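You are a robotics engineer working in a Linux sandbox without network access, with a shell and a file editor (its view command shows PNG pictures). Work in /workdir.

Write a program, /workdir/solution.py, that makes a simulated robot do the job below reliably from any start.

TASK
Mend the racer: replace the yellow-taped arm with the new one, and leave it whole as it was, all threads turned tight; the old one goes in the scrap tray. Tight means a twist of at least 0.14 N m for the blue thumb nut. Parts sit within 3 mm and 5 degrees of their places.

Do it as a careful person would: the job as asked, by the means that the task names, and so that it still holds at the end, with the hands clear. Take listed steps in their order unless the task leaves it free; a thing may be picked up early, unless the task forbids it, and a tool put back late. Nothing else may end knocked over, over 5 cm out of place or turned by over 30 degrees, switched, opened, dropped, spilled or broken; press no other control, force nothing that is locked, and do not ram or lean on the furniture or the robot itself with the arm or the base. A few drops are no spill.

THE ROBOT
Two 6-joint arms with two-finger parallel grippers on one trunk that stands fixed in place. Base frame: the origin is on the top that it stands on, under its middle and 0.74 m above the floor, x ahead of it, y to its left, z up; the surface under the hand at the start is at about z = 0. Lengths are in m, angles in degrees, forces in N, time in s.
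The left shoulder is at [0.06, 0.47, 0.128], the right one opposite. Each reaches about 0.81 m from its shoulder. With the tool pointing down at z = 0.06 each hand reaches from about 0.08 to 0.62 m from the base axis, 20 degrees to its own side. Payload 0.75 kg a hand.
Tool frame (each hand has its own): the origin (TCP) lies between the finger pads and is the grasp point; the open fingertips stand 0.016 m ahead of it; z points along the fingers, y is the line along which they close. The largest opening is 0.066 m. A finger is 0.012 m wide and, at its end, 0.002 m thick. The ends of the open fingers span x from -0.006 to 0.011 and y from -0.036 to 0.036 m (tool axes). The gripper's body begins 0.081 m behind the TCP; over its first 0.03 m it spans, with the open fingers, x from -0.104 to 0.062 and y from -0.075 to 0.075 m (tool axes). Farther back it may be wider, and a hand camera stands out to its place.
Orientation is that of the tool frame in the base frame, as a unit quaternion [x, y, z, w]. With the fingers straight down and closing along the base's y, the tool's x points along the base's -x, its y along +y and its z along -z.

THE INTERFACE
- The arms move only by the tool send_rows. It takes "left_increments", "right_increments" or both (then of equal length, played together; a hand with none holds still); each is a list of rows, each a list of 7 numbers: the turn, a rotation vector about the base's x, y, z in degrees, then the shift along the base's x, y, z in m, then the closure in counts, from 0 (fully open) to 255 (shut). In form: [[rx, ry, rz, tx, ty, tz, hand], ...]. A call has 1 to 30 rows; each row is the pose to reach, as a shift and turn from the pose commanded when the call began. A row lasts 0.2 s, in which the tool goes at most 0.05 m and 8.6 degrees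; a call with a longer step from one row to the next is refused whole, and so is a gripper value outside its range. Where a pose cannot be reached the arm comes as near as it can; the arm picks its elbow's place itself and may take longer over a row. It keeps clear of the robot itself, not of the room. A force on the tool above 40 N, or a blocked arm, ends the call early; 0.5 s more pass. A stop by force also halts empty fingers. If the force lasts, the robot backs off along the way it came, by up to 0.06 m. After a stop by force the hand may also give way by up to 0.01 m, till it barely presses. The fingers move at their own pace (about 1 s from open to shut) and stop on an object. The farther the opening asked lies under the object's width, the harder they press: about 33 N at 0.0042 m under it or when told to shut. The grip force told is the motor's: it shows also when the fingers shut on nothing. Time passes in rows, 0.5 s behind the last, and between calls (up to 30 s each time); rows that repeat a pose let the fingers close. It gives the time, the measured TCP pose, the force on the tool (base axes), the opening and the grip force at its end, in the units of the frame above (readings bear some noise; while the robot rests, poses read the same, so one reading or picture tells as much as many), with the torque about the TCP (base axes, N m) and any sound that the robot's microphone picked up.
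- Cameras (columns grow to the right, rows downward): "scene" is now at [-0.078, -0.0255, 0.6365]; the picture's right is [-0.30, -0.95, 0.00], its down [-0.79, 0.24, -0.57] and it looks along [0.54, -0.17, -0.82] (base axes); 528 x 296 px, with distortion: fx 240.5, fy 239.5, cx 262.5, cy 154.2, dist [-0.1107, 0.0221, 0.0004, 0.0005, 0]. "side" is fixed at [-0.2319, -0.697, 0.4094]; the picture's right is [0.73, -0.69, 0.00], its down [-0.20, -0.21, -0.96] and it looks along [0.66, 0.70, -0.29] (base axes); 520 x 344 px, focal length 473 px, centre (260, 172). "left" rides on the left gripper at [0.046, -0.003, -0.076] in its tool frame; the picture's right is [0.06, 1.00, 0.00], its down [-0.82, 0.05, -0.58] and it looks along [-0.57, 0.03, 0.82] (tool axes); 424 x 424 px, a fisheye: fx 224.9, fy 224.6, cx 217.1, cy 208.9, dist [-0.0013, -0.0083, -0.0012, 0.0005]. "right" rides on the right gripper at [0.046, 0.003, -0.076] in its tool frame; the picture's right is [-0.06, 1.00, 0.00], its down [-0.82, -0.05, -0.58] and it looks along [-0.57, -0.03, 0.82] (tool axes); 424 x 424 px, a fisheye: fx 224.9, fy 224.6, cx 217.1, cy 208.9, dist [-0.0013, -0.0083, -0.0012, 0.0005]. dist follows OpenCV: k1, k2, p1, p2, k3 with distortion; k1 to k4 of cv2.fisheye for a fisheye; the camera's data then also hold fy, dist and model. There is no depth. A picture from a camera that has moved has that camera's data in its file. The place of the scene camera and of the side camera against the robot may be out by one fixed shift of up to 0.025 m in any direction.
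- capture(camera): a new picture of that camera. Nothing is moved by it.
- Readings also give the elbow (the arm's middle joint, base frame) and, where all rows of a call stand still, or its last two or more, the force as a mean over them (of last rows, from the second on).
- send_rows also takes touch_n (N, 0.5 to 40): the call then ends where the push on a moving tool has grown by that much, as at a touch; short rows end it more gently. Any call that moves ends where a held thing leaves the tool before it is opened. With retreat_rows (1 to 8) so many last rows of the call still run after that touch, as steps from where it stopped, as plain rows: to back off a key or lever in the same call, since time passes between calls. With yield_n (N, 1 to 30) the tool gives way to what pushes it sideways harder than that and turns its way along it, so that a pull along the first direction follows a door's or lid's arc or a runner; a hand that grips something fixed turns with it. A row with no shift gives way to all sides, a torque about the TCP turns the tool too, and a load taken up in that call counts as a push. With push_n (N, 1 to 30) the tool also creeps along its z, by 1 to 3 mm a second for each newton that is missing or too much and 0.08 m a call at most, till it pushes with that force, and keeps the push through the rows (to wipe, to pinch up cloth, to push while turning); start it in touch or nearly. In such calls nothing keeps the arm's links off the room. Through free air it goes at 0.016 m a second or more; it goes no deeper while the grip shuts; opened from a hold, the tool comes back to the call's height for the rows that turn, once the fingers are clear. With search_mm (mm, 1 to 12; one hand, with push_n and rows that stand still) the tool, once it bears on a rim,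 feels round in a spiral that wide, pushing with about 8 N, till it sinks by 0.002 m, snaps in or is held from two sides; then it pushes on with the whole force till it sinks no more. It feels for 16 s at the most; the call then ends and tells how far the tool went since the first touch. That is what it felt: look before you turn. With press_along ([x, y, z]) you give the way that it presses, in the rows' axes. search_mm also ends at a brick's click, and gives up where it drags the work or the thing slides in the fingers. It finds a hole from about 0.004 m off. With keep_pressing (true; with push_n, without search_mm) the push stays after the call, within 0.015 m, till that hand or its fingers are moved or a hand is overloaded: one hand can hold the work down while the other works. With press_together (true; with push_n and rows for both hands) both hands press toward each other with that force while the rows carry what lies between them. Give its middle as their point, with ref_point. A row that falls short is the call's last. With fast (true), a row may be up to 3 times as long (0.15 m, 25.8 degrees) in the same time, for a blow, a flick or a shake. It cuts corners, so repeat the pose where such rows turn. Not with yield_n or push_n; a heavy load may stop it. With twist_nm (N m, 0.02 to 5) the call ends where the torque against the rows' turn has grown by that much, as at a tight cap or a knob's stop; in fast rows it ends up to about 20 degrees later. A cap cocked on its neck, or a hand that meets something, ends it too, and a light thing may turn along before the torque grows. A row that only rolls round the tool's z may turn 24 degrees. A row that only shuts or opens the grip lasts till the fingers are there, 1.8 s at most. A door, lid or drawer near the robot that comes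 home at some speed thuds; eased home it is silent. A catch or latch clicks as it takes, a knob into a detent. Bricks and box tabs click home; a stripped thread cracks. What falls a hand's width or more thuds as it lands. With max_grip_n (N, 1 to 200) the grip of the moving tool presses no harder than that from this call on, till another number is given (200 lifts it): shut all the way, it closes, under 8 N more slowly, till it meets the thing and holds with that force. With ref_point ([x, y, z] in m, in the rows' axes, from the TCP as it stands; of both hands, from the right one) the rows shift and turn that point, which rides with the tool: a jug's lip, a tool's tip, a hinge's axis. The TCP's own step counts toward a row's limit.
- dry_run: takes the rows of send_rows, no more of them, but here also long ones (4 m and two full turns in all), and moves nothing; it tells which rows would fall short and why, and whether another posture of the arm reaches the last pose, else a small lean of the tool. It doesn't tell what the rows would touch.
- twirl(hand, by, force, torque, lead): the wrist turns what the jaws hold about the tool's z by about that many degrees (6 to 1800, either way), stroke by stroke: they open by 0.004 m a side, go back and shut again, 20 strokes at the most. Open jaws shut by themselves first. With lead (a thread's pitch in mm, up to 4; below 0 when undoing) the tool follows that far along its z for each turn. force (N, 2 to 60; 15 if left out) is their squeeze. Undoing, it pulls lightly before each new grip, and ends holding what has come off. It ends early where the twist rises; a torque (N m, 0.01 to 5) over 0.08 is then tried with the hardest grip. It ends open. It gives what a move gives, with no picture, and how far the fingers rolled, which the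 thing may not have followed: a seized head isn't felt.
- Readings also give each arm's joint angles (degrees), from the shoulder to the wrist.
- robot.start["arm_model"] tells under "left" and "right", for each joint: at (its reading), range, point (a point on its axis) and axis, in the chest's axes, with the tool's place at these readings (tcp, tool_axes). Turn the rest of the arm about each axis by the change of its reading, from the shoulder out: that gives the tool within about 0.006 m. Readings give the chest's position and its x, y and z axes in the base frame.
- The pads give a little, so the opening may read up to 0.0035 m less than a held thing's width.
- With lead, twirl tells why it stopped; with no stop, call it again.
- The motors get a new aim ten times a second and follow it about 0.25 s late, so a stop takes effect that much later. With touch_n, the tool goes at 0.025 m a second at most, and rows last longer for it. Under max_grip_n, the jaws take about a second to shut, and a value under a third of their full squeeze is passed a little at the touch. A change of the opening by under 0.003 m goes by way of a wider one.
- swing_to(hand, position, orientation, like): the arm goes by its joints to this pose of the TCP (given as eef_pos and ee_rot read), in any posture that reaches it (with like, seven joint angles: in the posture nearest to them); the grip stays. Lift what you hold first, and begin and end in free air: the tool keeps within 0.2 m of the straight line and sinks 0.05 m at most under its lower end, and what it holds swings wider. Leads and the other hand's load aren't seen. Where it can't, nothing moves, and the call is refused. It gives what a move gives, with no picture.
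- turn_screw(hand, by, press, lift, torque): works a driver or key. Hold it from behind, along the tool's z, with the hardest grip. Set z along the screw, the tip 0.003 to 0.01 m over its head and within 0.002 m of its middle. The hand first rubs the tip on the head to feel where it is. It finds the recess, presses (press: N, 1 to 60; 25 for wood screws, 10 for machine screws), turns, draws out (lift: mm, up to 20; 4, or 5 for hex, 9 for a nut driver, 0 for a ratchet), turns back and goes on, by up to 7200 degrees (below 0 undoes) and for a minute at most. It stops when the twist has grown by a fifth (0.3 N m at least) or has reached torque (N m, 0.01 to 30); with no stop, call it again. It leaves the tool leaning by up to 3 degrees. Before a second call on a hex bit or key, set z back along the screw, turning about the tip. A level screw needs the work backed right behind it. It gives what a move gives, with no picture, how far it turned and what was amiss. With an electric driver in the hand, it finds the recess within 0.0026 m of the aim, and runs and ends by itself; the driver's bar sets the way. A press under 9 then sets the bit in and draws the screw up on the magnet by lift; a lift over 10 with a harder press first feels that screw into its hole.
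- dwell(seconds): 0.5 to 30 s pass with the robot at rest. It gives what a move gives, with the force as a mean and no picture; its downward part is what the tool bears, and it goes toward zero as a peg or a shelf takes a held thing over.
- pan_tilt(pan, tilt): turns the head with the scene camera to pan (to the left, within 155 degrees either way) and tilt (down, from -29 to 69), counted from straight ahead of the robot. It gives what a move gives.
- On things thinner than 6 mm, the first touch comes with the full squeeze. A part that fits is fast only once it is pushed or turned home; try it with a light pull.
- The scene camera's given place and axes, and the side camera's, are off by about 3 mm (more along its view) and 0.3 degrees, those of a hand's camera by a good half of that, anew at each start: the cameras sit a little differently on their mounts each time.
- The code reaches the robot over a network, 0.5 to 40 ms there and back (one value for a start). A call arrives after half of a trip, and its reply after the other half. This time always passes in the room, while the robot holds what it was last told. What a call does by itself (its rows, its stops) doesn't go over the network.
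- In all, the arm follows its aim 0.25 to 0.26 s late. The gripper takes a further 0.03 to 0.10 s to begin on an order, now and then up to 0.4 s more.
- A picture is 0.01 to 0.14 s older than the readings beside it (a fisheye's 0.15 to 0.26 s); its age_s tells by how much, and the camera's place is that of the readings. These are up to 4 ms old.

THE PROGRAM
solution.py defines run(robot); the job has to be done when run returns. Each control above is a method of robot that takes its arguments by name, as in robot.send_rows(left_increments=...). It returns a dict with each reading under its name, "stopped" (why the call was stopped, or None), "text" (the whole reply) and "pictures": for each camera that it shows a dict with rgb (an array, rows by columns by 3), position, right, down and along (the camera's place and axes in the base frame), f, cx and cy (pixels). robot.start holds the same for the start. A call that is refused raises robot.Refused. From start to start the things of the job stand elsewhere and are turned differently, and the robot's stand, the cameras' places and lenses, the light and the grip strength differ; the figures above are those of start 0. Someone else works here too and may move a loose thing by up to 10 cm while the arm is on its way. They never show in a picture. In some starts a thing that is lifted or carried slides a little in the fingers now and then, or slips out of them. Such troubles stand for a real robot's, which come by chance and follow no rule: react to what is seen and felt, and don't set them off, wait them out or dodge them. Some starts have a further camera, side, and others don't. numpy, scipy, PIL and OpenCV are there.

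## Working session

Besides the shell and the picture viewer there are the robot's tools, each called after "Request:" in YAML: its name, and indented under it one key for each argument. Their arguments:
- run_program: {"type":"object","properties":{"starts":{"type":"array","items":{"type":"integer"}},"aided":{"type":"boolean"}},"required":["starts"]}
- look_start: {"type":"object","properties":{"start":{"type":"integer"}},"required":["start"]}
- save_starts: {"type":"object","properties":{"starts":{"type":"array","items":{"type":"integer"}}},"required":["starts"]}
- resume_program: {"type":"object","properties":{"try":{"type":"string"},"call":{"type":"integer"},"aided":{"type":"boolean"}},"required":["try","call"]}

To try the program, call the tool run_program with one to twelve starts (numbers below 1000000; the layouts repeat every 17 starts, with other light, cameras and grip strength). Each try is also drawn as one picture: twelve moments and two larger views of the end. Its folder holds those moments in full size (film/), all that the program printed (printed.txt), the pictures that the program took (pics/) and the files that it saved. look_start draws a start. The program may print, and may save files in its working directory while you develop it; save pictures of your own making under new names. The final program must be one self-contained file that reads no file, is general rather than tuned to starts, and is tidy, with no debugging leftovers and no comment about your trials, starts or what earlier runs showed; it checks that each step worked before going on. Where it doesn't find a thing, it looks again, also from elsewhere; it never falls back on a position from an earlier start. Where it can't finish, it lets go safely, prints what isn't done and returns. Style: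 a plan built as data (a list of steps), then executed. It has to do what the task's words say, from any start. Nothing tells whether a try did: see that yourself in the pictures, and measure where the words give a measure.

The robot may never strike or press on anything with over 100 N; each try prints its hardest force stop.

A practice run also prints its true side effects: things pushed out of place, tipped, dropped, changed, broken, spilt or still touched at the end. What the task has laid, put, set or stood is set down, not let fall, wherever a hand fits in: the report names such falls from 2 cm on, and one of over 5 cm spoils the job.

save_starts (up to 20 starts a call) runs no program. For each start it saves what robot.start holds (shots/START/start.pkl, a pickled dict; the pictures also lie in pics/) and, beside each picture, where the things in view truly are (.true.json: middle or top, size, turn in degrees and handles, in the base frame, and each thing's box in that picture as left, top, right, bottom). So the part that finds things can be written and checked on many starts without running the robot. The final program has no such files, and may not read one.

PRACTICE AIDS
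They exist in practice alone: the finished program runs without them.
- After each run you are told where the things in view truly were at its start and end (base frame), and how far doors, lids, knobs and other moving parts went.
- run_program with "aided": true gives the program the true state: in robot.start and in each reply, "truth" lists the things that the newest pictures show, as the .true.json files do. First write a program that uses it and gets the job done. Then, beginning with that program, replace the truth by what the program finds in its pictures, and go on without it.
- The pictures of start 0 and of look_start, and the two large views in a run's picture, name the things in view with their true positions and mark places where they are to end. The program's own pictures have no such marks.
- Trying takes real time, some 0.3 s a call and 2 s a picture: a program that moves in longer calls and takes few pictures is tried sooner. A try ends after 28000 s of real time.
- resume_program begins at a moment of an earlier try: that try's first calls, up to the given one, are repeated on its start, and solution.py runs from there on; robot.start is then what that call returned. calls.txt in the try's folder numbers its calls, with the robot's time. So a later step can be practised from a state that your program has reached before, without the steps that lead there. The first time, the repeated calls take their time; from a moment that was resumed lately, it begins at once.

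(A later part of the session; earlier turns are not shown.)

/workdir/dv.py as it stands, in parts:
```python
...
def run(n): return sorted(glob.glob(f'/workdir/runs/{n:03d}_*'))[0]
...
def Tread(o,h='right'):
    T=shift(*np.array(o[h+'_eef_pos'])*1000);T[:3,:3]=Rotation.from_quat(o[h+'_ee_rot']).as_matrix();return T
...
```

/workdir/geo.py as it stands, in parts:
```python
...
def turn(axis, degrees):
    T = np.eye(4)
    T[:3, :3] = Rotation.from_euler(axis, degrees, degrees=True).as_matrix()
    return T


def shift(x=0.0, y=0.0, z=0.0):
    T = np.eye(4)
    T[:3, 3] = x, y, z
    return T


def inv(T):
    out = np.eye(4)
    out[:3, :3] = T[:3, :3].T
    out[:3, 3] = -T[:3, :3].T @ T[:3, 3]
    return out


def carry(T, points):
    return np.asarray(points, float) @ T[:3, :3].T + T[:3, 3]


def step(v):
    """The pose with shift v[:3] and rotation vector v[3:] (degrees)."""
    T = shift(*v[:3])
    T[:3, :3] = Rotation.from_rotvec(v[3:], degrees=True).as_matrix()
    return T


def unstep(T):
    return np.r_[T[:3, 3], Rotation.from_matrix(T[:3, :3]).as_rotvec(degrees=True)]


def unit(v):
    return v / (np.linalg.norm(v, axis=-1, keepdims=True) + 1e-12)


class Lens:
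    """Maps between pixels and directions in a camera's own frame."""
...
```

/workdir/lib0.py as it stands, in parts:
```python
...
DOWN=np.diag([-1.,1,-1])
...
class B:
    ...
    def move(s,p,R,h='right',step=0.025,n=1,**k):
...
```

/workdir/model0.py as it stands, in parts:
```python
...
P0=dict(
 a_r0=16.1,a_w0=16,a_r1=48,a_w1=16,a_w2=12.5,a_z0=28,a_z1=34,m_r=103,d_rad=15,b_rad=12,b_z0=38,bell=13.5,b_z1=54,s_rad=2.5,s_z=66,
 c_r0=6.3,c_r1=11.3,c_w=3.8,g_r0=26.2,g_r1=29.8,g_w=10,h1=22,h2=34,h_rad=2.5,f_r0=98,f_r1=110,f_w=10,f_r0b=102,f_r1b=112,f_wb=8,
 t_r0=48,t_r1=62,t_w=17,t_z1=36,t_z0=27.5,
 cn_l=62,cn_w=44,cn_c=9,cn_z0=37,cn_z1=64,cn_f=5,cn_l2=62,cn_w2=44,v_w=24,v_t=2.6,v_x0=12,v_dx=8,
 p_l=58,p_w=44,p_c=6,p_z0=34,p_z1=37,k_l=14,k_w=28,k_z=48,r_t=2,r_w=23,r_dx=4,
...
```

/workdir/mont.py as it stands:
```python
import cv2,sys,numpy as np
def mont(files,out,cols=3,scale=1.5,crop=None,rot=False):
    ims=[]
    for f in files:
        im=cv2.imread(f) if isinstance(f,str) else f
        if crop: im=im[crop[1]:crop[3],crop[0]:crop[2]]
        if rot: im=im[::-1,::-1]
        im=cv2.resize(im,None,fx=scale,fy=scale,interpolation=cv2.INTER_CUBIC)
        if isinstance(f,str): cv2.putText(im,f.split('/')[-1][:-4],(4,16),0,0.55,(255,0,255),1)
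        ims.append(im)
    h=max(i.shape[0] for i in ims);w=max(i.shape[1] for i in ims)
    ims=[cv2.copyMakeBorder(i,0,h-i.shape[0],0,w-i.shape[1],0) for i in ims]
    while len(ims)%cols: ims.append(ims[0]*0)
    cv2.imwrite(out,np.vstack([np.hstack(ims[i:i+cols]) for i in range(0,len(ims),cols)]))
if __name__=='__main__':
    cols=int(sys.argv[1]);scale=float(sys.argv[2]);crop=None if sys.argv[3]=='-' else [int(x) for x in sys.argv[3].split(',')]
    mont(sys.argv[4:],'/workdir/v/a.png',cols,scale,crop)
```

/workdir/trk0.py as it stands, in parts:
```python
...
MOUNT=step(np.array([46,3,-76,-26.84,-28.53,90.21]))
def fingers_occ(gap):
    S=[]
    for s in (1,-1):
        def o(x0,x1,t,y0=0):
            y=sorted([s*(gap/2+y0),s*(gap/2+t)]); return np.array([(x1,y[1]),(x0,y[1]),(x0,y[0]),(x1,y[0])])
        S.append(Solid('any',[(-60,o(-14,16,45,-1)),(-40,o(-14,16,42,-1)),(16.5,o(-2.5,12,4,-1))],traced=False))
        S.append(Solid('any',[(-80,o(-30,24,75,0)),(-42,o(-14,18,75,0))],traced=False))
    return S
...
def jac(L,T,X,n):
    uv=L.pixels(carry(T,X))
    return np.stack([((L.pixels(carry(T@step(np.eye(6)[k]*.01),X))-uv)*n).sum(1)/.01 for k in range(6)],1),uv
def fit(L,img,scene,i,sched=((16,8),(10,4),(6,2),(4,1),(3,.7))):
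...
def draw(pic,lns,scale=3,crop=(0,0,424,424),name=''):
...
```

View /workdir/v/a.png

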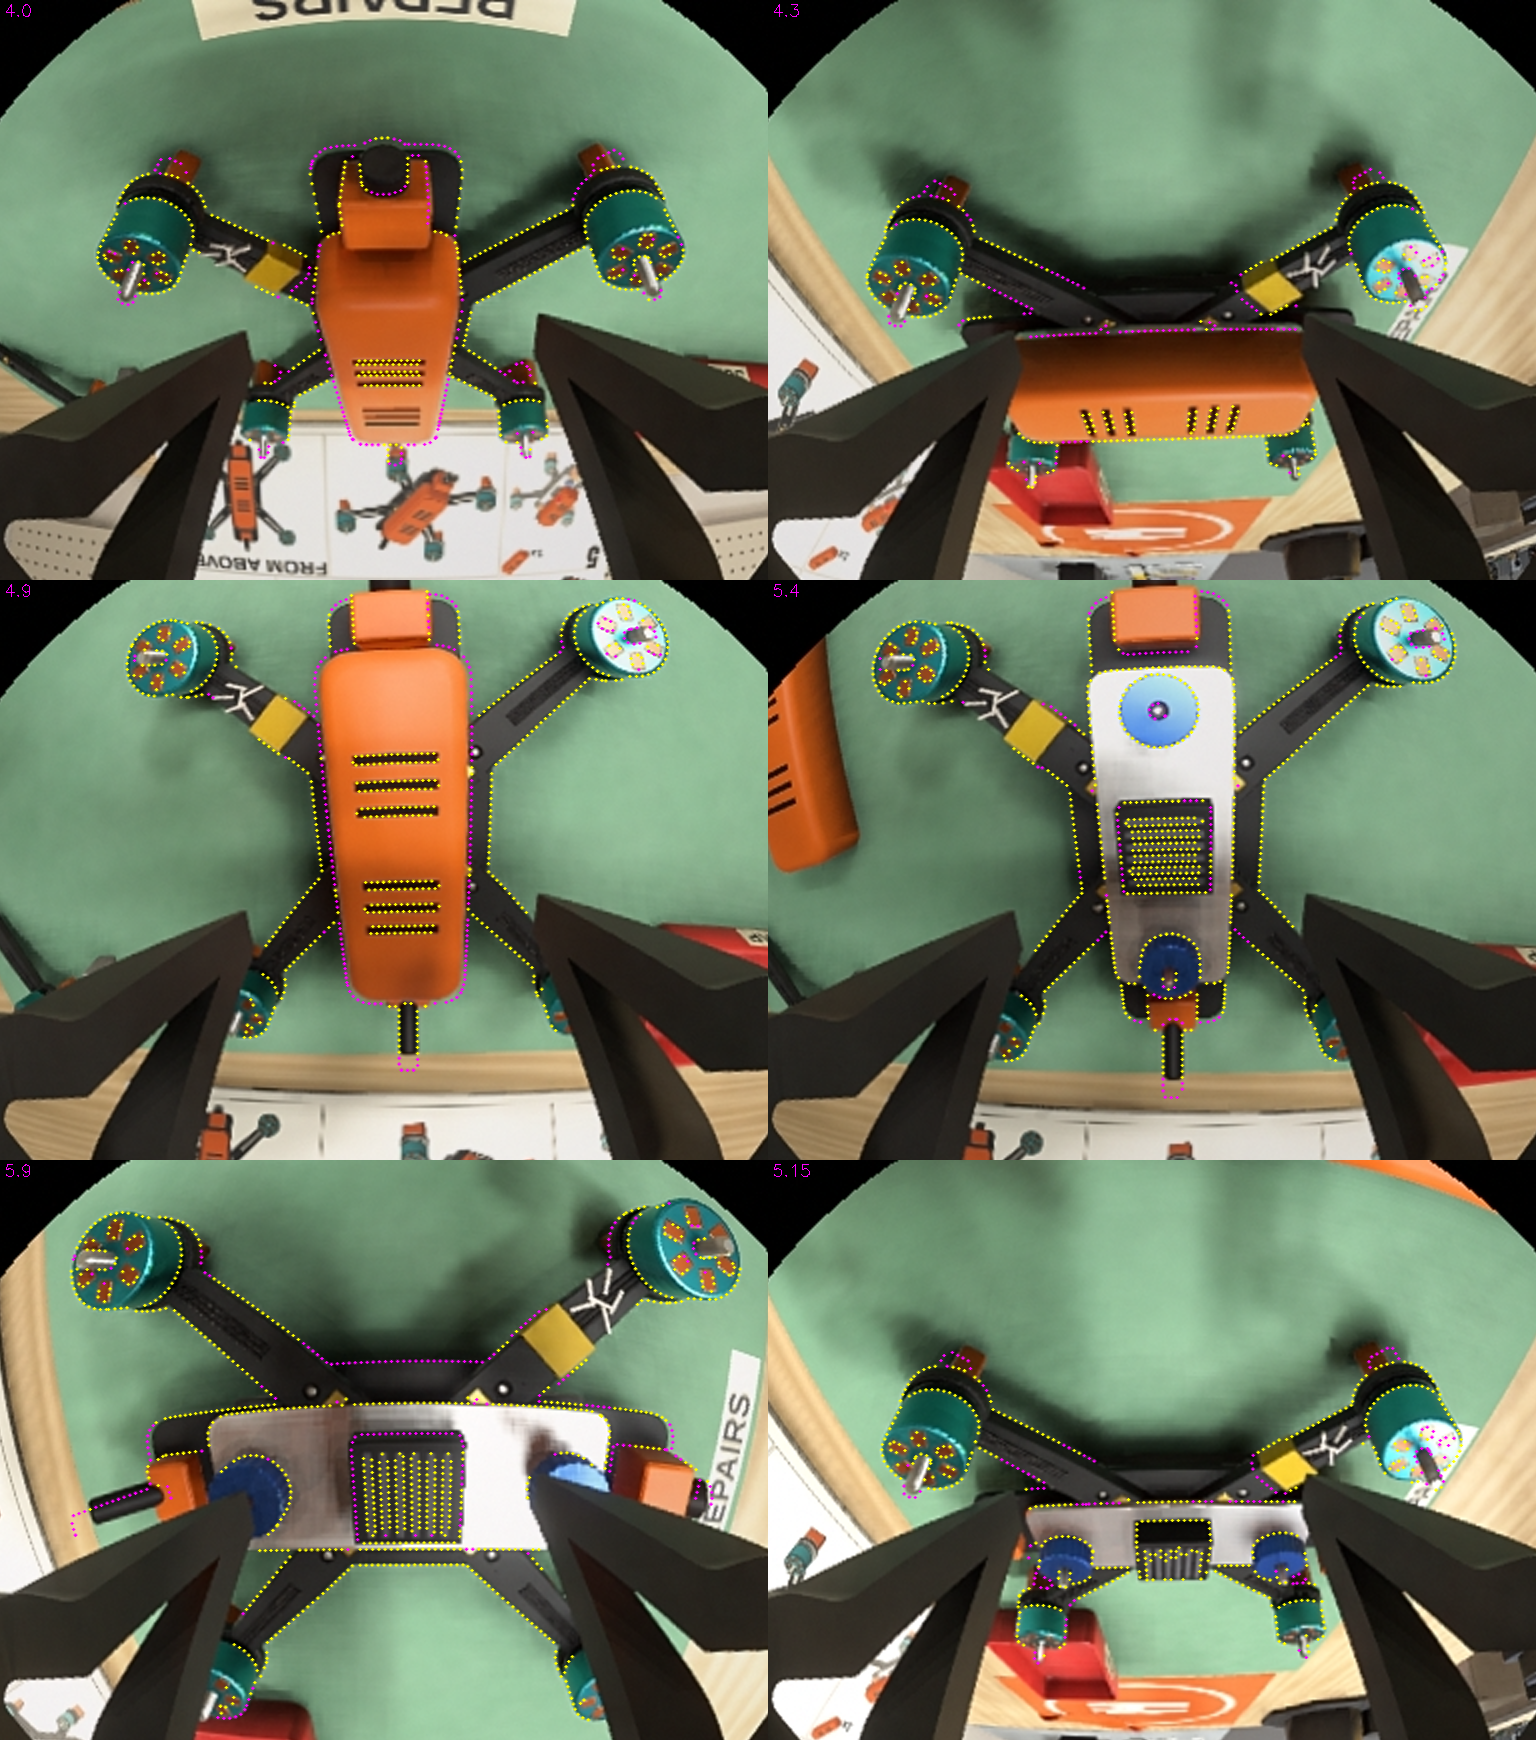

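```bash
cd /workdir; cat > ba.py <<'E'
from trk0 import *
import json,os
LUM=CV.mean(1)
def ba(V,P,build,fixed,sched,prior=2.0,verbose=True):
    """V: views with pic,state,T,gap"""
    keys=[k for k in P if k not in fixed]; P=dict(P); P00=dict(P); beta=0
    for R,sig in sched:
        states=set(v['state'] for v in V); base={s:build(P,s) for s in states}
        E0={s:np.vstack([x.edges[:,:2] for x in base[s]]) for s in states}
        dE={s:np.stack([(np.vstack([x.edges[:,:2] for x in build({**P,k:P[k]+.01},s)])-E0[s])/.01 for k in keys],-1) for s in states}
        K=len(keys)+1; H=np.eye(K)/prior**2; g=np.zeros(K); back=[]; tot=[]
        for v in V:
            L=Lens(v['pic']); img=v['pic']['rgb'].astype(np.float32)
            scene=[(base[v['state']],v['T']),(fingers_occ(v.get('gap',66)),inv(MOUNT))]+v.get('occ',[])
            T,ln=fit(L,img,scene,0,((R,sig),)); v['T']=T; v['ln']=ln
            J,uv=jac(L,T,ln['X'],ln['n']); D=dE[v['state']][ln['e']]; f=ln['fr'][:,None,None]; dX=D[:,0]*(1-f)+D[:,1]*f
            Jp=np.einsum('ni,nik->nk',J[:,:3],dX); c=((LUM[ln['a']]-LUM[ln['b']])/(LUM[ln['a']]+LUM[ln['b']]))
            Jp=np.c_[Jp,c]; w=ln['sc']; r=ln['res']-beta*c
            A=J.T@(J*w[:,None])+1e-6*np.eye(6); Bm=J.T@(Jp*w[:,None]); Ai=np.linalg.inv(A)
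            H+=Jp.T@(Jp*w[:,None])-Bm.T@Ai@Bm; g+=Jp.T@(w*r)-Bm.T@Ai@(J.T@(w*r)); back.append((Ai,Bm,J.T@(w*r)))
            tot.append((np.sqrt((w*r*r).sum()/w.sum()),(w>.15).mean()))
        d=np.linalg.solve(H,g); beta+=d[-1]
        for k,x in zip(keys,d): P[k]+=x
        for v,(Ai,Bm,b) in zip(V,back): v['T']=v['T']@step(Ai@(b-Bm@d))
        if verbose: print(R,sig,np.mean(tot,0),'beta',round(beta,3))
    sd=np.sqrt(np.diag(np.linalg.inv(H)))
    if verbose: print(' '.join(f'{k}={P[k]:.2f}' for k,s in zip(keys,sd) if s<1)); print('unseen',[k for k,s in zip(keys,sd) if s>=1])
    return P
E
cat > t3.py <<'E'
from ba import *
V=pickle.load(open('V.pkl','rb'))
P=dict(P0); P.update(cn_l2=60,cn_w2=41,f_r0=97,f_r1=109,f_r0b=96,f_r1b=104,an_l=26,an_a=42,k_l=14.5,k_w=29.5,bp_x0=-84,bp_x1=84,cb_x1=-65,s_z=65)
P=ba(V,P,drone,['m_r','a_z1','cn_z0'],[(8,3),(8,2.5),(6,2),(6,1.5),(4,1.2),(4,1),(3,.7),(3,.7)])
json.dump(P,open('P1.json','w')); pickle.dump(V,open('V.pkl','wb'))
W=shift(330,-125,0)
for v in V:
    Ttrue=W@inv(v['T'])@inv(MOUNT); Tt=v['Tt']
    print(v['id'],round((v['ln']['sc']>.15).mean(),2),Ttrue[:3,3]-Tt[:3,3],unstep(Ttrue@inv(Tt))[3:])
mont([draw(V[i]['pic'],[V[i]['ln']],2.3,(50,0,384,270),V[i]['id']) for i in (0,1,12,14,16,22)],'v/a.png',2,1)
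E
time python3 t3.py
```

```text
8 3 [0.85 0.95] beta 0.581
8 2.5 [0.53 0.96] beta 0.601
6 2 [0.44 0.95] beta 0.604
6 1.5 [0.38 0.94] beta 0.582
4 1.2 [0.35 0.93] beta 0.565
4 1 [0.32 0.92] beta 0.555
3 0.7 [0.28 0.89] beta 0.492
3 0.7 [0.27 0.89] beta 0.502
a_w0=16.71 a_w1=16.40 a_w2=12.68 a_z0=28.56 d_rad=14.85 b_z0=38.67 bell=13.70 b_z1=53.96 s_rad=2.26 s_z=64.97 c_r0=5.53 c_r1=11.43 c_w=4.48 g_r1=31.89 g_w=9.66 f_r0=97.33 f_r1=108.08 f_r0b=99.04 f_r1b=107.42 f_wb=20.45 t_r0=51.37 t_r1=63.49 t_w=16.30 t_z1=35.56 t_z0=28.09 cn_l=61.75 cn_w=44.46 cn_c=9.30 cn_z1=64.06 cn_f=6.15 cn_l2=60.99 cn_w2=41.95 v_w=24.10 v_t=3.10 v_x0=12.00 v_dx=8.01 p_l=57.85 p_w=43.70 p_c=5.90 p_z0=36.19 p_z1=36.61 k_l=14.83 k_w=29.80 k_z=48.57 r_t=1.70 r_w=23.74 r_dx=4.01 n_x=44.07 n_r=11.13 n_z0=41.89 n_z1=50.00 n_r0=5.97 st_r=1.51 st_z=57.19 bp_x0=-84.01 bp_x1=83.97 bp_w=44.29 bp_c=8.21 bp_z0=25.10 bq_w=66.15 cb_x0=-82.60 cb_x1=-65.60 cb_w=23.20 cb_z=48.23 cl_x=-91.92 cl_r=6.37 cl_z=40.82 tb_x0=66.52 tb_x1=81.51 tb_w=19.24 tb_z=38.20 an_x=78.69 an_z=35.63 an_a=58.02 an_l=25.04 an_r=4.42
unseen ['a_r0', 'a_r1', 'b_rad', 'g_r0', 'h1', 'h2', 'h_rad', 'f_w', 'n_h', 'bq_l', 'bq_c', 'pin_r', 'pin_z', 'bt_x0', 'bt_x1', 'bt_w']
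4.0 0.91 [3.87 5.96 2.68] [-0.98 -3.21  1.88]
4.1 0.86 [2.39 4.66 0.52] [-1.44 -2.56  2.12]
4.2 0.74 [-1.26  1.96 -4.03] [-2.38 -1.43  2.34]
4.3 0.78 [-4.01  0.53 -6.27] [-2.42 -0.67  2.31]
4.4 0.71 [-3.8  -2.   -7.09] [-3.08 -0.64  2.06]
4.5 0.78 [-3.68 -0.   -5.84] [-2.57 -0.9   2.66]
4.6 0.82 [ 0.77  3.69 -1.5 ] [-1.91 -2.14  2.03]
4.7 0.92 [3.89 6.03 2.8 ] [-0.95 -3.29  1.79]
4.8 0.86 [3.94 3.8  2.79] [-1.33 -3.64  1.11]
4.9 0.94 [ 2.88  0.54 -2.06] [-2.77 -2.5   1.19]
4.10 0.95 [ 2.82 -0.02 -2.49] [-2.58 -2.4   1.67]
5.4 0.95 [ 2.88  0.98 -1.94] [-2.65 -2.54  1.25]
5.5 0.97 [ 3.01  0.7  -1.88] [-2.55 -2.37  1.52]
5.6 0.92 [ 3.42  0.76 -2.27] [-2.37 -2.51  1.63]
5.7 0.96 [ 2.58  0.84 -2.26] [-2.64 -2.11  1.32]
5.8 0.88 [ 2.69  0.67 -2.39] [-2.51 -2.38  1.57]
5.9 0.9 [ 2.43  0.25 -1.97] [-2.51 -2.3   1.49]
5.10 0.88 [ 2.58  0.05 -2.25] [-2.21 -2.49  1.64]
5.11 0.85 [ 1.76  0.21 -2.21] [-2.84 -2.2   1.37]
5.12 0.9 [ 2.63  0.13 -2.28] [-2.51 -2.    1.42]
5.13 0.91 [ 2.14  0.13 -1.91] [-2.44 -2.37  1.39]
5.14 0.79 [-2.95 -1.19 -6.92] [-3.14 -0.76  2.15]
5.15 0.85 [-3.42  0.65 -6.09] [-2.66 -0.7   2.38]
5.16 0.86 [ 1.75  4.39 -0.96] [-1.87 -2.57  2.31]
5.17 0.91 [4.08 6.75 3.  ] [-0.98 -3.28  1.84]
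5.18 0.87 [4.22 4.44 2.64] [-1.26 -3.68  1.18]
3.5 0.97 [ 4.16  0.72 -1.99] [-2.75 -2.42  1.26]
3.6 0.95 [ 4.65  0.65 -2.41] [-2.4  -2.58  1.47]
3.7 0.99 [ 3.44  0.63 -1.95] [-2.87 -2.17  1.16]
3.8 0.91 [ 3.57  0.11 -2.08] [-2.52 -2.34  1.45]
3.9 0.91 [ 3.33 -0.79 -1.93] [-2.6  -2.29  1.35]
3.10 0.79 [ 3.66 -1.22 -2.01] [-2.73 -2.15  1.51]
3.11 0.9 [ 3.57 -1.11 -1.99] [-2.85 -2.3   1.31]
3.12 0.95 [ 4.85 -1.07 -1.95] [-2.66 -2.29  1.31]
3.13 0.9 [ 3.58 -0.44 -2.  ] [-2.6  -2.33  1.29]
3.14 0.96 [ 3.72  0.87 -1.85] [-2.75 -2.38  1.38]
3.15 0.96 [ 4.65  0.55 -1.92] [-2.67 -2.32  1.34]
3.16 0.96 [ 5.24  0.28 -2.  ] [-2.74 -2.33  1.32]
real	0m41.233s
user	0m55.971s
sys	0m0.387s
```

View /workdir/v/a.png

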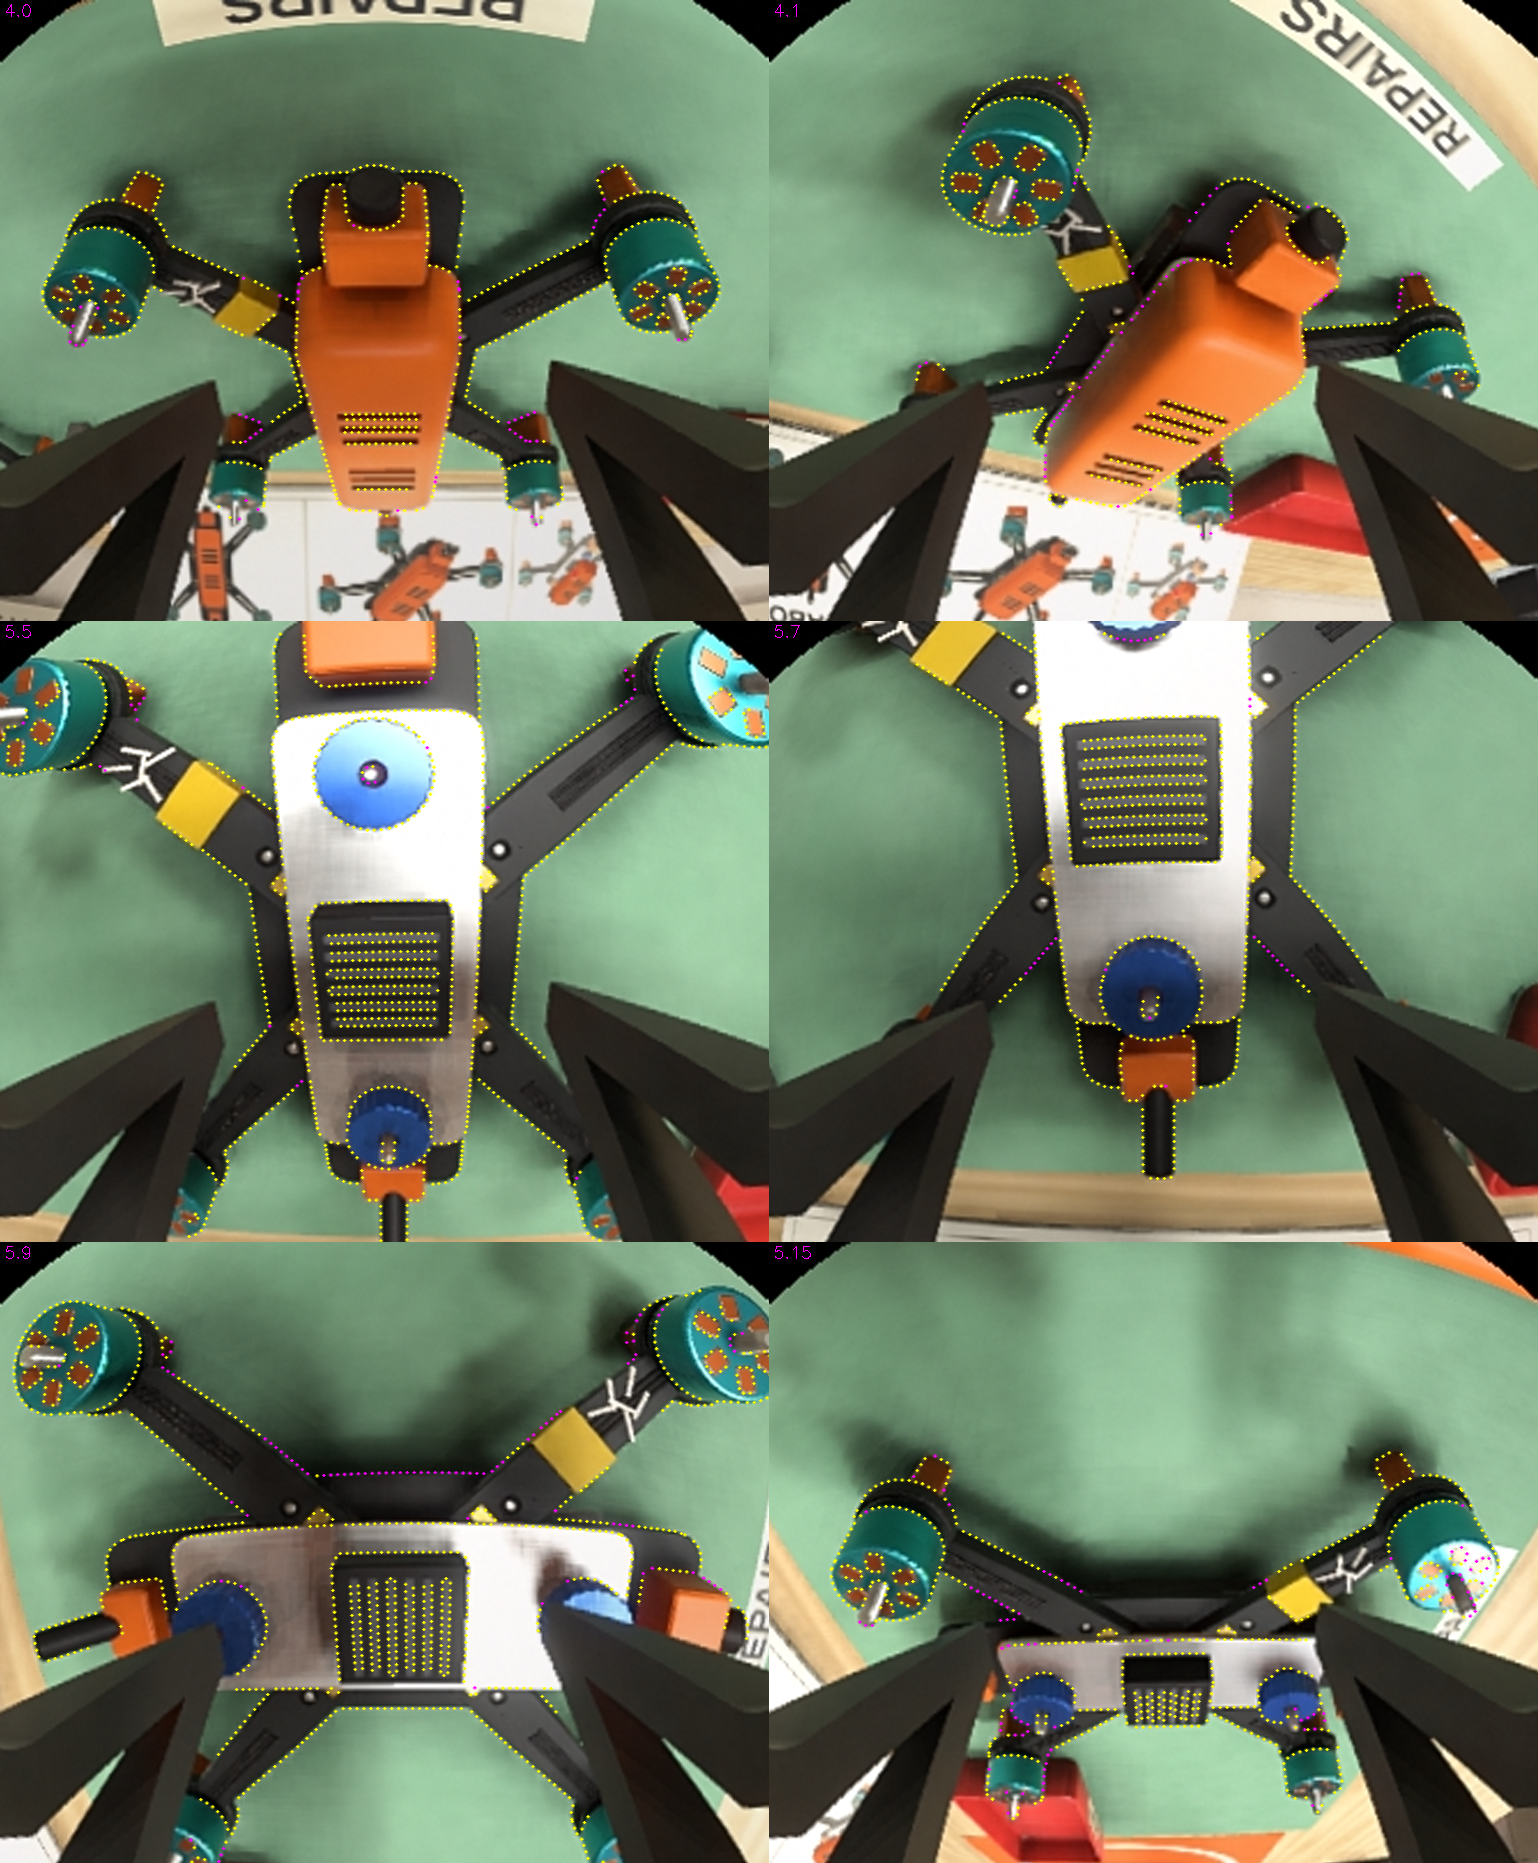

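```bash
cd /workdir; cat > kin0.py <<'E'
from dv import *
class Chain:
    def __init__(s,start,hand='right'):
        m=start['arm_model'][hand]; j=[0,1,3,4,5,6]
        base=np.array(start['chest position'])*1000
        s.at=np.array(m['at'])[j]; s.point=np.array(m['point'])[j]*1000+base; s.axis=unit(np.array(m['axis'])[j]); s.range=np.array(m['range'])[j]
        s.home=shift(*(np.array(m['tcp'])*1000+base)); s.home[:3,:3]=Rotation.from_matrix(np.array(m['tool_axes']).T).as_matrix()
    def fk(s,q,jac=False):
        T=np.eye(4); A=[];Pn=[]
        Rs=Rotation.from_rotvec(s.axis*(q-s.at)[:,None],degrees=True).as_matrix()
        for R,p,a in zip(Rs,s.point,s.axis):
            A.append(T[:3,:3]@a); Pn.append(carry(T,p)); G=np.eye(4); G[:3,:3]=R; G[:3,3]=p-R@p; T=T@G
        T=T@s.home
        if jac: A=np.array(A); return T,np.vstack([np.radians(np.cross(A,T[:3,3]-np.array(Pn))).T,A.T])
        return T
    def ik(s,T,q):
        q=np.array(q,float)
        for _ in range(30):
            F,J=s.fk(q,True); e=diff(T,F); d=np.linalg.solve(J.T@J+1e-4*np.eye(6),J.T@e); q+=d*min(1,20/max(1e-9,abs(d).max()))
            if abs(d).max()<1e-4: break
        return q
def diff(T,F): return np.r_[T[:3,3]-F[:3,3],Rotation.from_matrix(T[:3,:3]@F[:3,:3].T).as_rotvec(degrees=True)]
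def joints(o,h='right'): return np.array(o[h+'_joint angles'])[[0,1,3,4,5,6]]
E
cat > t4.py <<'E'
from kin0 import *
st=pickle.load(open('shots/0/start.pkl','rb')); C=Chain(st)
log=pickle.load(open(run(4)+'/log.pkl','rb'))+pickle.load(open(run(5)+'/log.pkl','rb'))
cmd=Tread(st); cmd[:3,:3]=np.diag([-1,1,-1]); qp=joints(st); qcp=qp
for e in log:
    if e['kind']=='rows' and e['h']=='right':
        r=np.array(e['rows'][-1]); cmd=cmd.copy(); cmd[:3,3]+=r[3:6]*1000; cmd[:3,:3]=Rotation.from_rotvec(r[:3],degrees=True).as_matrix()@cmd[:3,:3]
        o=e['o']; q=joints(o)
        if o['stopped']: break
        qc=C.ik(cmd,q)
        print('fkerr',diff(Tread(o),C.fk(q))[:3],'dq',(q-qp).round(1),'q-qc',(q-qc).round(2)); qp=q
V=pickle.load(open('V.pkl','rb')); from trk0 import MOUNT
from scipy.optimize import least_squares
V=[v for v in V if v['o']]
def res(x):
    W=shift(330+x[6],-125+x[7],0)@turn('z',x[8]); M=shift(*x[9:12])@MOUNT
    return np.concatenate([diff(W@inv(v['T'])@inv(M),C.fk(joints(v['o'])+x[:6]))*[1,1,1,2,2,2] for v in V]+[x[6:]*.1])
s=least_squares(res,np.zeros(12)); print(s.x); r=res(s.x)[:-6].reshape(-1,6); print(r.std(0)); 
def res(x):
    W=shift(330+x[6],-125+x[7],0)@turn('z',x[8]); M=shift(*x[9:12])@MOUNT
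    return np.concatenate([diff(W@inv(v['T'])@inv(M),C.fk(C.ik(v['Tt'],joints(v['o']))+x[:6]))*[1,1,1,2,2,2] for v in V]+[x[6:]*.1])
s=least_squares(res,s.x,diff_step=1e-2); print(s.x); r=res(s.x)[:-6].reshape(-1,6); print(r.std(0)); 
E
python3 t4.py
```

```text
fkerr [ 0.33 -0.39 -0.03] dq [  6.   12.2  15.9  -0.2 -29.5   6.5] q-qc [-0.19 -0.17 -0.35  0.25  1.12 -0.57]
fkerr [-0.19 -0.28  0.15] dq [ 20.3  -5.7  23.2 -34.7 -19.4  38. ] q-qc [-0.12  0.28 -0.08  0.91  0.72 -1.51]
fkerr [-0.44 -0.45 -0.37] dq [ -9.7 -14.2  15.7   6.5 -21.2 -37.8] q-qc [ 0.62 -0.08 -0.23  0.75  1.34 -0.95]
fkerr [-0.22 -0.03  0.26] dq [-21.   -2.5   3.1  45.2  -5.5 -83.1] q-qc [ 0.04 -0.45  0.14 -0.44  2.09  0.29]
fkerr [-0.17 -0.05  0.1 ] dq [-14.1  10.4 -11.6  19.3  17.9 -53.5] q-qc [-0.   -0.33  0.17 -0.77  1.55  0.64]
fkerr [-0.04 -0.18  0.17] dq [ -3.1  15.1 -20.4  -3.2  20.4 -24.2] q-qc [ 0.25 -0.36  0.86 -0.22  0.55  0.48]
fkerr [ 0.05 -0.24 -0.12] dq [  3.1 -14.5  19.7   0.9 -20.9  25. ] q-qc [-0.48  0.52 -0.19 -0.54  1.06 -0.27]
fkerr [ 0.41 -0.48 -0.04] dq [ 26.6 -11.1  11.7 -47.8 -17.6 102.2] q-qc [-0.17  0.22 -0.53  1.22  1.59 -1.96]
fkerr [ 0.1  -0.35  0.26] dq [ 18.7  15.7 -17.4 -22.2  27.5  72.7] q-qc [-0.1  -0.62  0.97  0.55  0.32 -1.3 ]
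fkerr [-0.22 -0.23  0.48] dq [ -1.9  25.2 -38.9   9.1  31.8  27.7] q-qc [ 0.24 -0.39  1.13 -0.04  0.19 -1.15]
fkerr [-0.01 -0.14 -0.17] dq [-22.3 -11.6  11.4  27.8 -13.5 -69. ] q-qc [0.06 0.77 1.03 0.13 0.66 0.1 ]
fkerr [ 0.21 -0.19  0.02] dq [ 0.  -1.7  0.  -0.8 -0.9 -1.4] q-qc [-0.17  0.77  0.44  0.18  1.07 -0.01]
fkerr [-0.11 -0.15 -0.38] dq [  0.2   1.8   6.4  -0.1 -10.1   0. ] q-qc [-0.23 -0.6   0.28  0.14  0.45 -0.07]
fkerr [ 0.04 -0.41  0.12] dq [0.  1.6 0.  0.1 0.8 0. ] q-qc [-0.28 -0.52  0.42  0.23  0.59 -0.11]
fkerr [ 0.41 -0.33 -0.01] dq [ 0.3  0.1  0.   0.   0.  -0.1] q-qc [ 0.02 -0.42  0.42  0.23  0.59 -0.21]
fkerr [ 0.28 -0.5  -0.19] dq [ 0.   0.  -0.1  0.   0.1  0. ] q-qc [ 0.19  0.03  0.77  0.37  0.18 -0.45]
fkerr [-0.3   0.05  0.13] dq [-0.1  0.  -0.8 -0.3  1.6  0. ] q-qc [ 0.25  0.79  0.88  0.21  0.5  -0.68]
fkerr [ 0.19 -0.41 -0.03] dq [-0.1 -1.  -1.3  0.1  1.7  0.3] q-qc [ 0.33  1.16  0.69  0.11  0.88 -0.58]
fkerr [-0.51 -0.24  0.18] dq [-0.1 -2.3 -3.8  0.   5.3  0. ] q-qc [ 0.27  1.15  0.81 -0.08  0.56 -0.48]
fkerr [ 0.1  -0.08 -0.39] dq [ 0.  -0.1  0.   0.   0.1  0. ] q-qc [ 0.27  1.05  0.81 -0.08  0.66 -0.48]
fkerr [ 0.13 -0.26  0.38] dq [-10.4 -31.7  36.5   1.   -6.  -10.5] q-qc [ 0.04  0.27 -0.57  0.33  1.33 -0.49]
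fkerr [ 0.04 -0.15  0.03] dq [  0.1   7.6   9.9  -0.8 -16.9   0.2] q-qc [-0.38 -0.83 -0.2   0.47  1.17 -0.88]
fkerr [-0.14 -0.38  0.31] dq [ 0.2  0.7  0.  -0.2  0.1  0. ] q-qc [-0.55 -1.01  0.1   0.32  1.03 -1.06]
[ 1.2   0.28 -0.07 -3.48  0.44  0.78 -1.7  -2.2   0.11 -0.07  0.19  0.74]
[0.29 0.47 0.43 0.23 0.26 0.15]
[ 1.21  0.31 -0.14 -3.49  0.45  0.8  -1.6  -2.07  0.09  0.01  0.33  0.88]
[0.27 0.39 0.39 0.23 0.27 0.17]
```

```bash
cd /workdir; cat > solution.py <<'E'
import sys; sys.path.insert(0,'/workdir')
from lib0 import *
import kin0, geo
def run(robot):
    b=B(robot); C=kin0.Chain(robot.start); out=[]
    rng=np.random.default_rng(1)
    try:
        b.move([0.25,0.3,0.25],DOWN,'left')
        cmd=geo.shift(310,-150,130); cmd[:3,:3]=DOWN
        b.last=robot.swing_to(hand='right',position=[0.31,-0.15,0.13],orientation=[0,1,0,0]); print(b.last['text'])
        qc=C.ik(cmd,kin0.joints(b.last)); out.append((qc.copy(),b.last))
        def go(dq,n=1,hold=0):
            nonlocal qc
            rows=[]
            for i in range(1,n+1):
                d=kin0.diff(C.fk(qc+dq*i/n),C.fk(qc)); rows.append(list(d[3:])+list(d[:3]/1000)+[0])
            b.rows('right',rows+[rows[-1]]*hold); qc=qc+dq; out.append((qc.copy(),b.last))
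        for s,k in [(1,10),(-1,16),(1,12)]:
            for _ in range(k): go(s*np.array([.15,.25,.2,.25,.25,.25]))
        for _ in range(3):
            b.last=robot.dwell(seconds=3); out.append((qc.copy(),b.last))
        q0=qc.copy()
        for i in range(40):
            go(q0+rng.uniform(-2,2,6)-qc,n=[1,3][i%2],hold=[0,0,2,2][i%4])
            if i%5==0: b.last=robot.dwell(seconds=2); out.append((qc.copy(),b.last))
    finally: pickle.dump((robot.start['arm_model'],robot.start['chest position'],out),open('log.pkl','wb'))
E
```

```text
(no output)
```

Request:
run_program:
  starts: [0,1,2]

```text
start 0: the program ran to its end; ended at 109 s after 91 calls; force stops 0; side effects: none; picture: runs/006_start0/film.png
truly, at the start (base frame, m): arm middle [0.377, -0.172, 0.038], turned -45.0 degrees; arm middle [0.377, -0.077, 0.038], turned 45.0 degrees; arm middle [0.283, -0.078, 0.038], turned 135.0 degrees; arm middle [0.386, -0.367, 0.03], turned 39.0 degrees; silver clamp plate middle [0.33, -0.125, 0.041], turned -90.0 degrees; orange canopy middle [0.33, -0.125, 0.051], turned -90.0 degrees; yellow-taped arm middle [0.283, -0.172, 0.038], turned -135.0 degrees; scrap top [0.42, 0.08, 0.013], turned -90.0 degrees; scrap tray middle [0.42, 0.08, 0.023], turned -90.0 degrees; racer body middle [0.334, -0.125, 0.034], turned -90.0 degrees; green repair board middle [0.33, -0.125, 0.014], turned -90.0 degrees; racer leaflet middle [0.608, -0.134, 0.133], turned -91.0 degrees; landing pad middle [0.366, 0.37, 0.001], its own corners [[0.208, 0.537, 0.001], [0.205, 0.21, 0.001], [0.535, 0.212, 0.001], [0.425, 0.393, 0.001]], 88% lying open; grey wire reel middle [0.699, 0.265, 0.377], turned 90.0 degrees
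truly, at the end (base frame, m): arm middle [0.377, -0.172, 0.038], turned -45.0 degrees; arm middle [0.377, -0.077, 0.038], turned 45.0 degrees; arm middle [0.283, -0.078, 0.038], turned 135.0 degrees; arm middle [0.386, -0.367, 0.03], turned 39.0 degrees; silver clamp plate middle [0.33, -0.125, 0.041], turned -90.0 degrees; orange canopy middle [0.33, -0.125, 0.051], turned -90.0 degrees; yellow-taped arm middle [0.283, -0.172, 0.038], turned -135.0 degrees; scrap top [0.42, 0.08, 0.013], turned -90.0 degrees; racer body middle [0.334, -0.125, 0.034], turned -90.0 degrees; green repair board middle [0.33, -0.125, 0.014], turned -90.0 degrees; scrap tray middle [0.42, 0.08, 0.023], turned -90.0 degrees; landing pad middle [0.366, 0.37, 0.001], its own corners [[0.208, 0.537, 0.001], [0.205, 0.21, 0.001], [0.535, 0.212, 0.001], [0.425, 0.393, 0.001]], 88% lying open; racer leaflet middle [0.608, -0.134, 0.133], turned -91.0 degrees
1 move [0.2507, 0.301, 0.2575] None F [0.4, -1.6, 1.7] [-0.02, -0.03, 0.03] gap 0.066 0.0 []
time_s: 4.7
left_eef_pos: [0.2506, 0.3011, 0.2574]
left_ee_rot: [-0.001, 1.0, -0.004, 0.003]
left_force: [1.3, -1.3, 1.8]
left_moment: [-0.01, -0.01, 0.01]
left_finger_gap: 0.066
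left_grip_force: 0.1
left_joint angles: [41.5, -19.8, 0.0, 104.7, 0.1, 94.7, 41.5]
left_elbow: [0.0284, 0.4985, 0.4292]
right_eef_pos: [0.3109, -0.1516, 0.1281]
right_ee_rot: [0.001, 1.0, -0.003, -0.002]
right_force: [-0.1, 0.3, 0.2]
right_moment: [-0.03, 0.01, 0.06]
right_finger_gap: 0.0661
right_grip_force: 0.1
right_joint angles: [51.8, 11.5, 0.0, 94.4, 0.0, 74.4, 51.9]
right_elbow: [0.1301, -0.3784, 0.4131]
chest position: [-0.0, 0.0001, 0.128]
chest axes: [[1.0, 0.0, 0.0], [0.0, 1.0, 0.0], [0.0, 0.0, 1.0]]
head pan, tilt: [-17.3, 55.4]

start 1: the program ran to its end; ended at 107 s after 91 calls; force stops 0; side effects: none; picture: runs/006_start1/film.png
truly, at the start (base frame, m): arm middle [0.377, -0.172, 0.038], turned -45.0 degrees; arm middle [0.377, -0.078, 0.038], turned 45.0 degrees; arm middle [0.283, -0.078, 0.038], turned 135.0 degrees; arm middle [0.397, -0.298, 0.038], turned -73.0 degrees; silver clamp plate middle [0.33, -0.125, 0.041], turned -90.0 degrees; orange canopy middle [0.33, -0.125, 0.051], turned -90.0 degrees; yellow-taped arm middle [0.283, -0.172, 0.038], turned -135.0 degrees; scrap top [0.42, 0.08, 0.013], turned -90.0 degrees; racer body middle [0.334, -0.125, 0.034], turned -90.0 degrees; green repair board middle [0.33, -0.125, 0.014], turned -90.0 degrees; scrap tray middle [0.42, 0.08, 0.023], turned -90.0 degrees; racer leaflet middle [0.607, -0.21, 0.133], turned -93.0 degrees; landing pad middle [0.366, 0.37, 0.001], its own corners [[0.209, 0.537, 0.001], [0.205, 0.21, 0.001], [0.535, 0.212, 0.001], [0.425, 0.393, 0.001]], 88% lying open
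truly, at the end (base frame, m): arm middle [0.377, -0.172, 0.038], turned -45.0 degrees; arm middle [0.377, -0.078, 0.038], turned 45.0 degrees; arm middle [0.283, -0.078, 0.038], turned 135.0 degrees; arm middle [0.397, -0.298, 0.038], turned -73.0 degrees; silver clamp plate middle [0.33, -0.125, 0.041], turned -90.0 degrees; orange canopy middle [0.33, -0.125, 0.051], turned -90.0 degrees; yellow-taped arm middle [0.283, -0.172, 0.038], turned -135.0 degrees; scrap top [0.42, 0.08, 0.013], turned -90.0 degrees; racer body middle [0.334, -0.125, 0.034], turned -90.0 degrees; green repair board middle [0.33, -0.125, 0.014], turned -90.0 degrees; scrap tray middle [0.42, 0.08, 0.023], turned -90.0 degrees; landing pad middle [0.366, 0.37, 0.001], its own corners [[0.209, 0.537, 0.001], [0.205, 0.21, 0.001], [0.535, 0.212, 0.001], [0.425, 0.393, 0.001]], 88% lying open; racer leaflet middle [0.607, -0.21, 0.133], turned -93.0 degrees
1 move [0.2498, 0.2997, 0.2573] None F [1.7, -1.2, 1.5] [-0.03, -0.02, 0.01] gap 0.0661 0.2 []
time_s: 4.6
left_eef_pos: [0.2497, 0.2998, 0.2572]
left_ee_rot: [0.001, 1.0, -0.006, 0.0]
left_force: [1.3, -2.6, 0.9]
left_moment: [-0.04, -0.03, 0.02]
left_finger_gap: 0.0661
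left_grip_force: 0.1
left_joint angles: [41.5, -19.8, 0.0, 104.8, 0.5, 94.6, 41.3]
left_elbow: [0.0245, 0.5016, 0.4316]
right_eef_pos: [0.3096, -0.1511, 0.1276]
right_ee_rot: [-0.002, 1.0, -0.004, -0.004]
right_force: [0.8, 0.1, 1.4]
right_moment: [-0.04, 0.03, 0.04]
right_finger_gap: 0.0662
right_grip_force: 0.0
right_joint angles: [51.9, 11.6, 0.0, 94.4, 0.1, 74.6, 51.7]
right_elbow: [0.1343, -0.3773, 0.4107]
chest position: [-0.0, -0.0, 0.1281]
chest axes: [[1.0, 0.0, 0.0], [0.0, 1.0, 0.0], [0.0, 0.0, 1.0]]
head pan, tilt: [-18.2, 54.9]

start 2: the program ran to its end; ended at 106 s after 91 calls; force stops 0; side effects: none; picture: runs/006_start2/film.png
truly, at the start (base frame, m): arm middle [0.377, -0.122, 0.038], turned -45.0 degrees; arm middle [0.377, -0.028, 0.038], turned 45.0 degrees; arm middle [0.283, -0.028, 0.038], turned 135.0 degrees; arm middle [0.423, -0.27, 0.038], turned 55.0 degrees; silver clamp plate middle [0.33, -0.075, 0.041], turned -90.0 degrees; orange canopy middle [0.33, -0.075, 0.051], turned -90.0 degrees; yellow-taped arm middle [0.283, -0.122, 0.038], turned -135.0 degrees; scrap top [0.42, 0.13, 0.013], turned -90.0 degrees; scrap tray middle [0.42, 0.13, 0.023], turned -90.0 degrees; racer body middle [0.334, -0.075, 0.034], turned -90.0 degrees; green repair board middle [0.33, -0.075, 0.014], turned -90.0 degrees; racer leaflet middle [0.602, -0.066, 0.133], turned -89.0 degrees; landing pad middle [0.366, 0.42, 0.001], its own corners [[0.209, 0.587, 0.001], [0.205, 0.26, 0.001], [0.535, 0.262, 0.001], [0.425, 0.443, 0.001]], 88% lying open; blue wire reel middle [0.699, -0.435, 0.377], turned 90.0 degrees; grey wire reel middle [0.699, 0.315, 0.377], turned 90.0 degrees
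truly, at the end (base frame, m): arm middle [0.377, -0.122, 0.038], turned -45.0 degrees; arm middle [0.377, -0.028, 0.038], turned 45.0 degrees; arm middle [0.283, -0.028, 0.038], turned 135.0 degrees; arm middle [0.423, -0.27, 0.038], turned 55.0 degrees; silver clamp plate middle [0.33, -0.075, 0.041], turned -90.0 degrees; orange canopy middle [0.33, -0.075, 0.051], turned -90.0 degrees; yellow-taped arm middle [0.283, -0.122, 0.038], turned -135.0 degrees; scrap top [0.42, 0.13, 0.013], turned -90.0 degrees; racer body middle [0.334, -0.075, 0.034], turned -90.0 degrees; green repair board middle [0.33, -0.075, 0.014], turned -90.0 degrees; landing pad middle [0.366, 0.42, 0.001], its own corners [[0.209, 0.587, 0.001], [0.205, 0.26, 0.001], [0.535, 0.262, 0.001], [0.425, 0.443, 0.001]], 88% lying open; scrap tray middle [0.42, 0.13, 0.023], turned -90.0 degrees; racer leaflet middle [0.602, -0.066, 0.133], turned -89.0 degrees
1 move [0.2509, 0.3008, 0.2563] None F [1.4, -1.1, 1.9] [-0.04, -0.03, 0.03] gap 0.066 0.1 []
time_s: 3.8
left_eef_pos: [0.2508, 0.3009, 0.2562]
left_ee_rot: [0.001, 1.0, -0.004, 0.002]
left_force: [0.3, -1.8, 1.4]
left_moment: [-0.05, -0.03, 0.03]
left_finger_gap: 0.066
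left_grip_force: 0.1
left_joint angles: [41.4, -19.8, 0.0, 104.9, 0.2, 94.4, 41.2]
left_elbow: [0.0234, 0.5, 0.4292]
right_eef_pos: [0.3101, -0.1516, 0.1279]
right_ee_rot: [-0.003, 1.0, -0.004, -0.003]
right_force: [1.1, 1.1, 0.4]
right_moment: [-0.01, 0.03, 0.02]
right_finger_gap: 0.0659
right_grip_force: 0.1
right_joint angles: [51.9, 11.6, 0.0, 94.3, 0.0, 74.7, 51.4]
right_elbow: [0.1346, -0.3765, 0.4114]
chest position: [0.0, 0.0001, 0.1281]
chest axes: [[1.0, 0.0, 0.0], [0.0, 1.0, 0.0], [0.0, 0.0, 1.0]]
head pan, tilt: [2.0, 51.3]
```

```bash
cd /workdir; cat > t5.py <<'E'
from kin0 import *
im=np.full((1200,1500,3),255,np.uint8)
for s,col in zip(range(3),[(200,0,0),(0,150,0),(0,0,220)]):
    am,ch,out=pickle.load(open(f'runs/006_start{s}/log.pkl','rb')); C=Chain({'arm_model':am,'chest position':ch})
    QC=np.array([o[0] for o in out]); Q=np.array([.5*C.ik(Tread(o[1]),joints(o[1]))+.5*joints(o[1]) for o in out])
    E=Q-QC
    for j in range(6):
        pts=np.c_[20+np.arange(len(E))*16,100+200*j-E[:,j]*70].astype(int)
        cv2.polylines(im,[pts],False,col,1,cv2.LINE_AA)
        for y in(-1,0,1): cv2.line(im,(0,100+200*j+70*y),(1500,100+200*j+70*y),(200,200,200))
    # play fit
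    from scipy.optimize import least_squares
    for j in range(6):
        def res(x): return np.clip(Q[:-1,j],QC[1:,j]+x[0]-x[1],QC[1:,j]+x[0]+x[1])-Q[1:,j]
        r=least_squares(res,[0,.4]); e=res(r.x); print(s,j,r.x,'rms slow',e[:40].std().round(3),'rand',e[42:].std().round(3))
    if s==0: print((Q[39:42]-Q[38]))
cv2.imwrite('v/a.png',im)
E
python3 t5.py
```

```text
0 0 [0.09 0.27] rms slow 0.089 rand 0.167
0 1 [0.97 0.61] rms slow 0.129 rand 0.183
0 2 [0.52 0.5 ] rms slow 0.135 rand 0.215
0 3 [0.01 0.14] rms slow 0.126 rand 0.118
0 4 [-0.03  0.13] rms slow 0.197 rand 0.192
0 5 [0.08 0.32] rms slow 0.147 rand 0.156
[[ 0.07  0.08  0.06 -0.02  0.08  0.08]
 [ 0.08  0.12  0.1  -0.01  0.18  0.08]
 [ 0.1   0.11  0.14 -0.01  0.15  0.1 ]]
1 0 [0.03 0.25] rms slow 0.071 rand 0.099
1 1 [0.9  0.63] rms slow 0.087 rand 0.11
1 2 [0.56 0.37] rms slow 0.109 rand 0.149
1 3 [-0.05  0.12] rms slow 0.116 rand 0.118
1 4 [-0.05  0.11] rms slow 0.153 rand 0.177
1 5 [-0.    0.27] rms slow 0.151 rand 0.11
2 0 [0.01 0.28] rms slow 0.098 rand 0.127
2 1 [0.89 0.63] rms slow 0.082 rand 0.138
2 2 [0.56 0.45] rms slow 0.098 rand 0.194
2 3 [-0.03  0.1 ] rms slow 0.113 rand 0.087
2 4 [0.02 0.14] rms slow 0.12 rand 0.226
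2 5 [-0.    0.36] rms slow 0.19 rand 0.126
```

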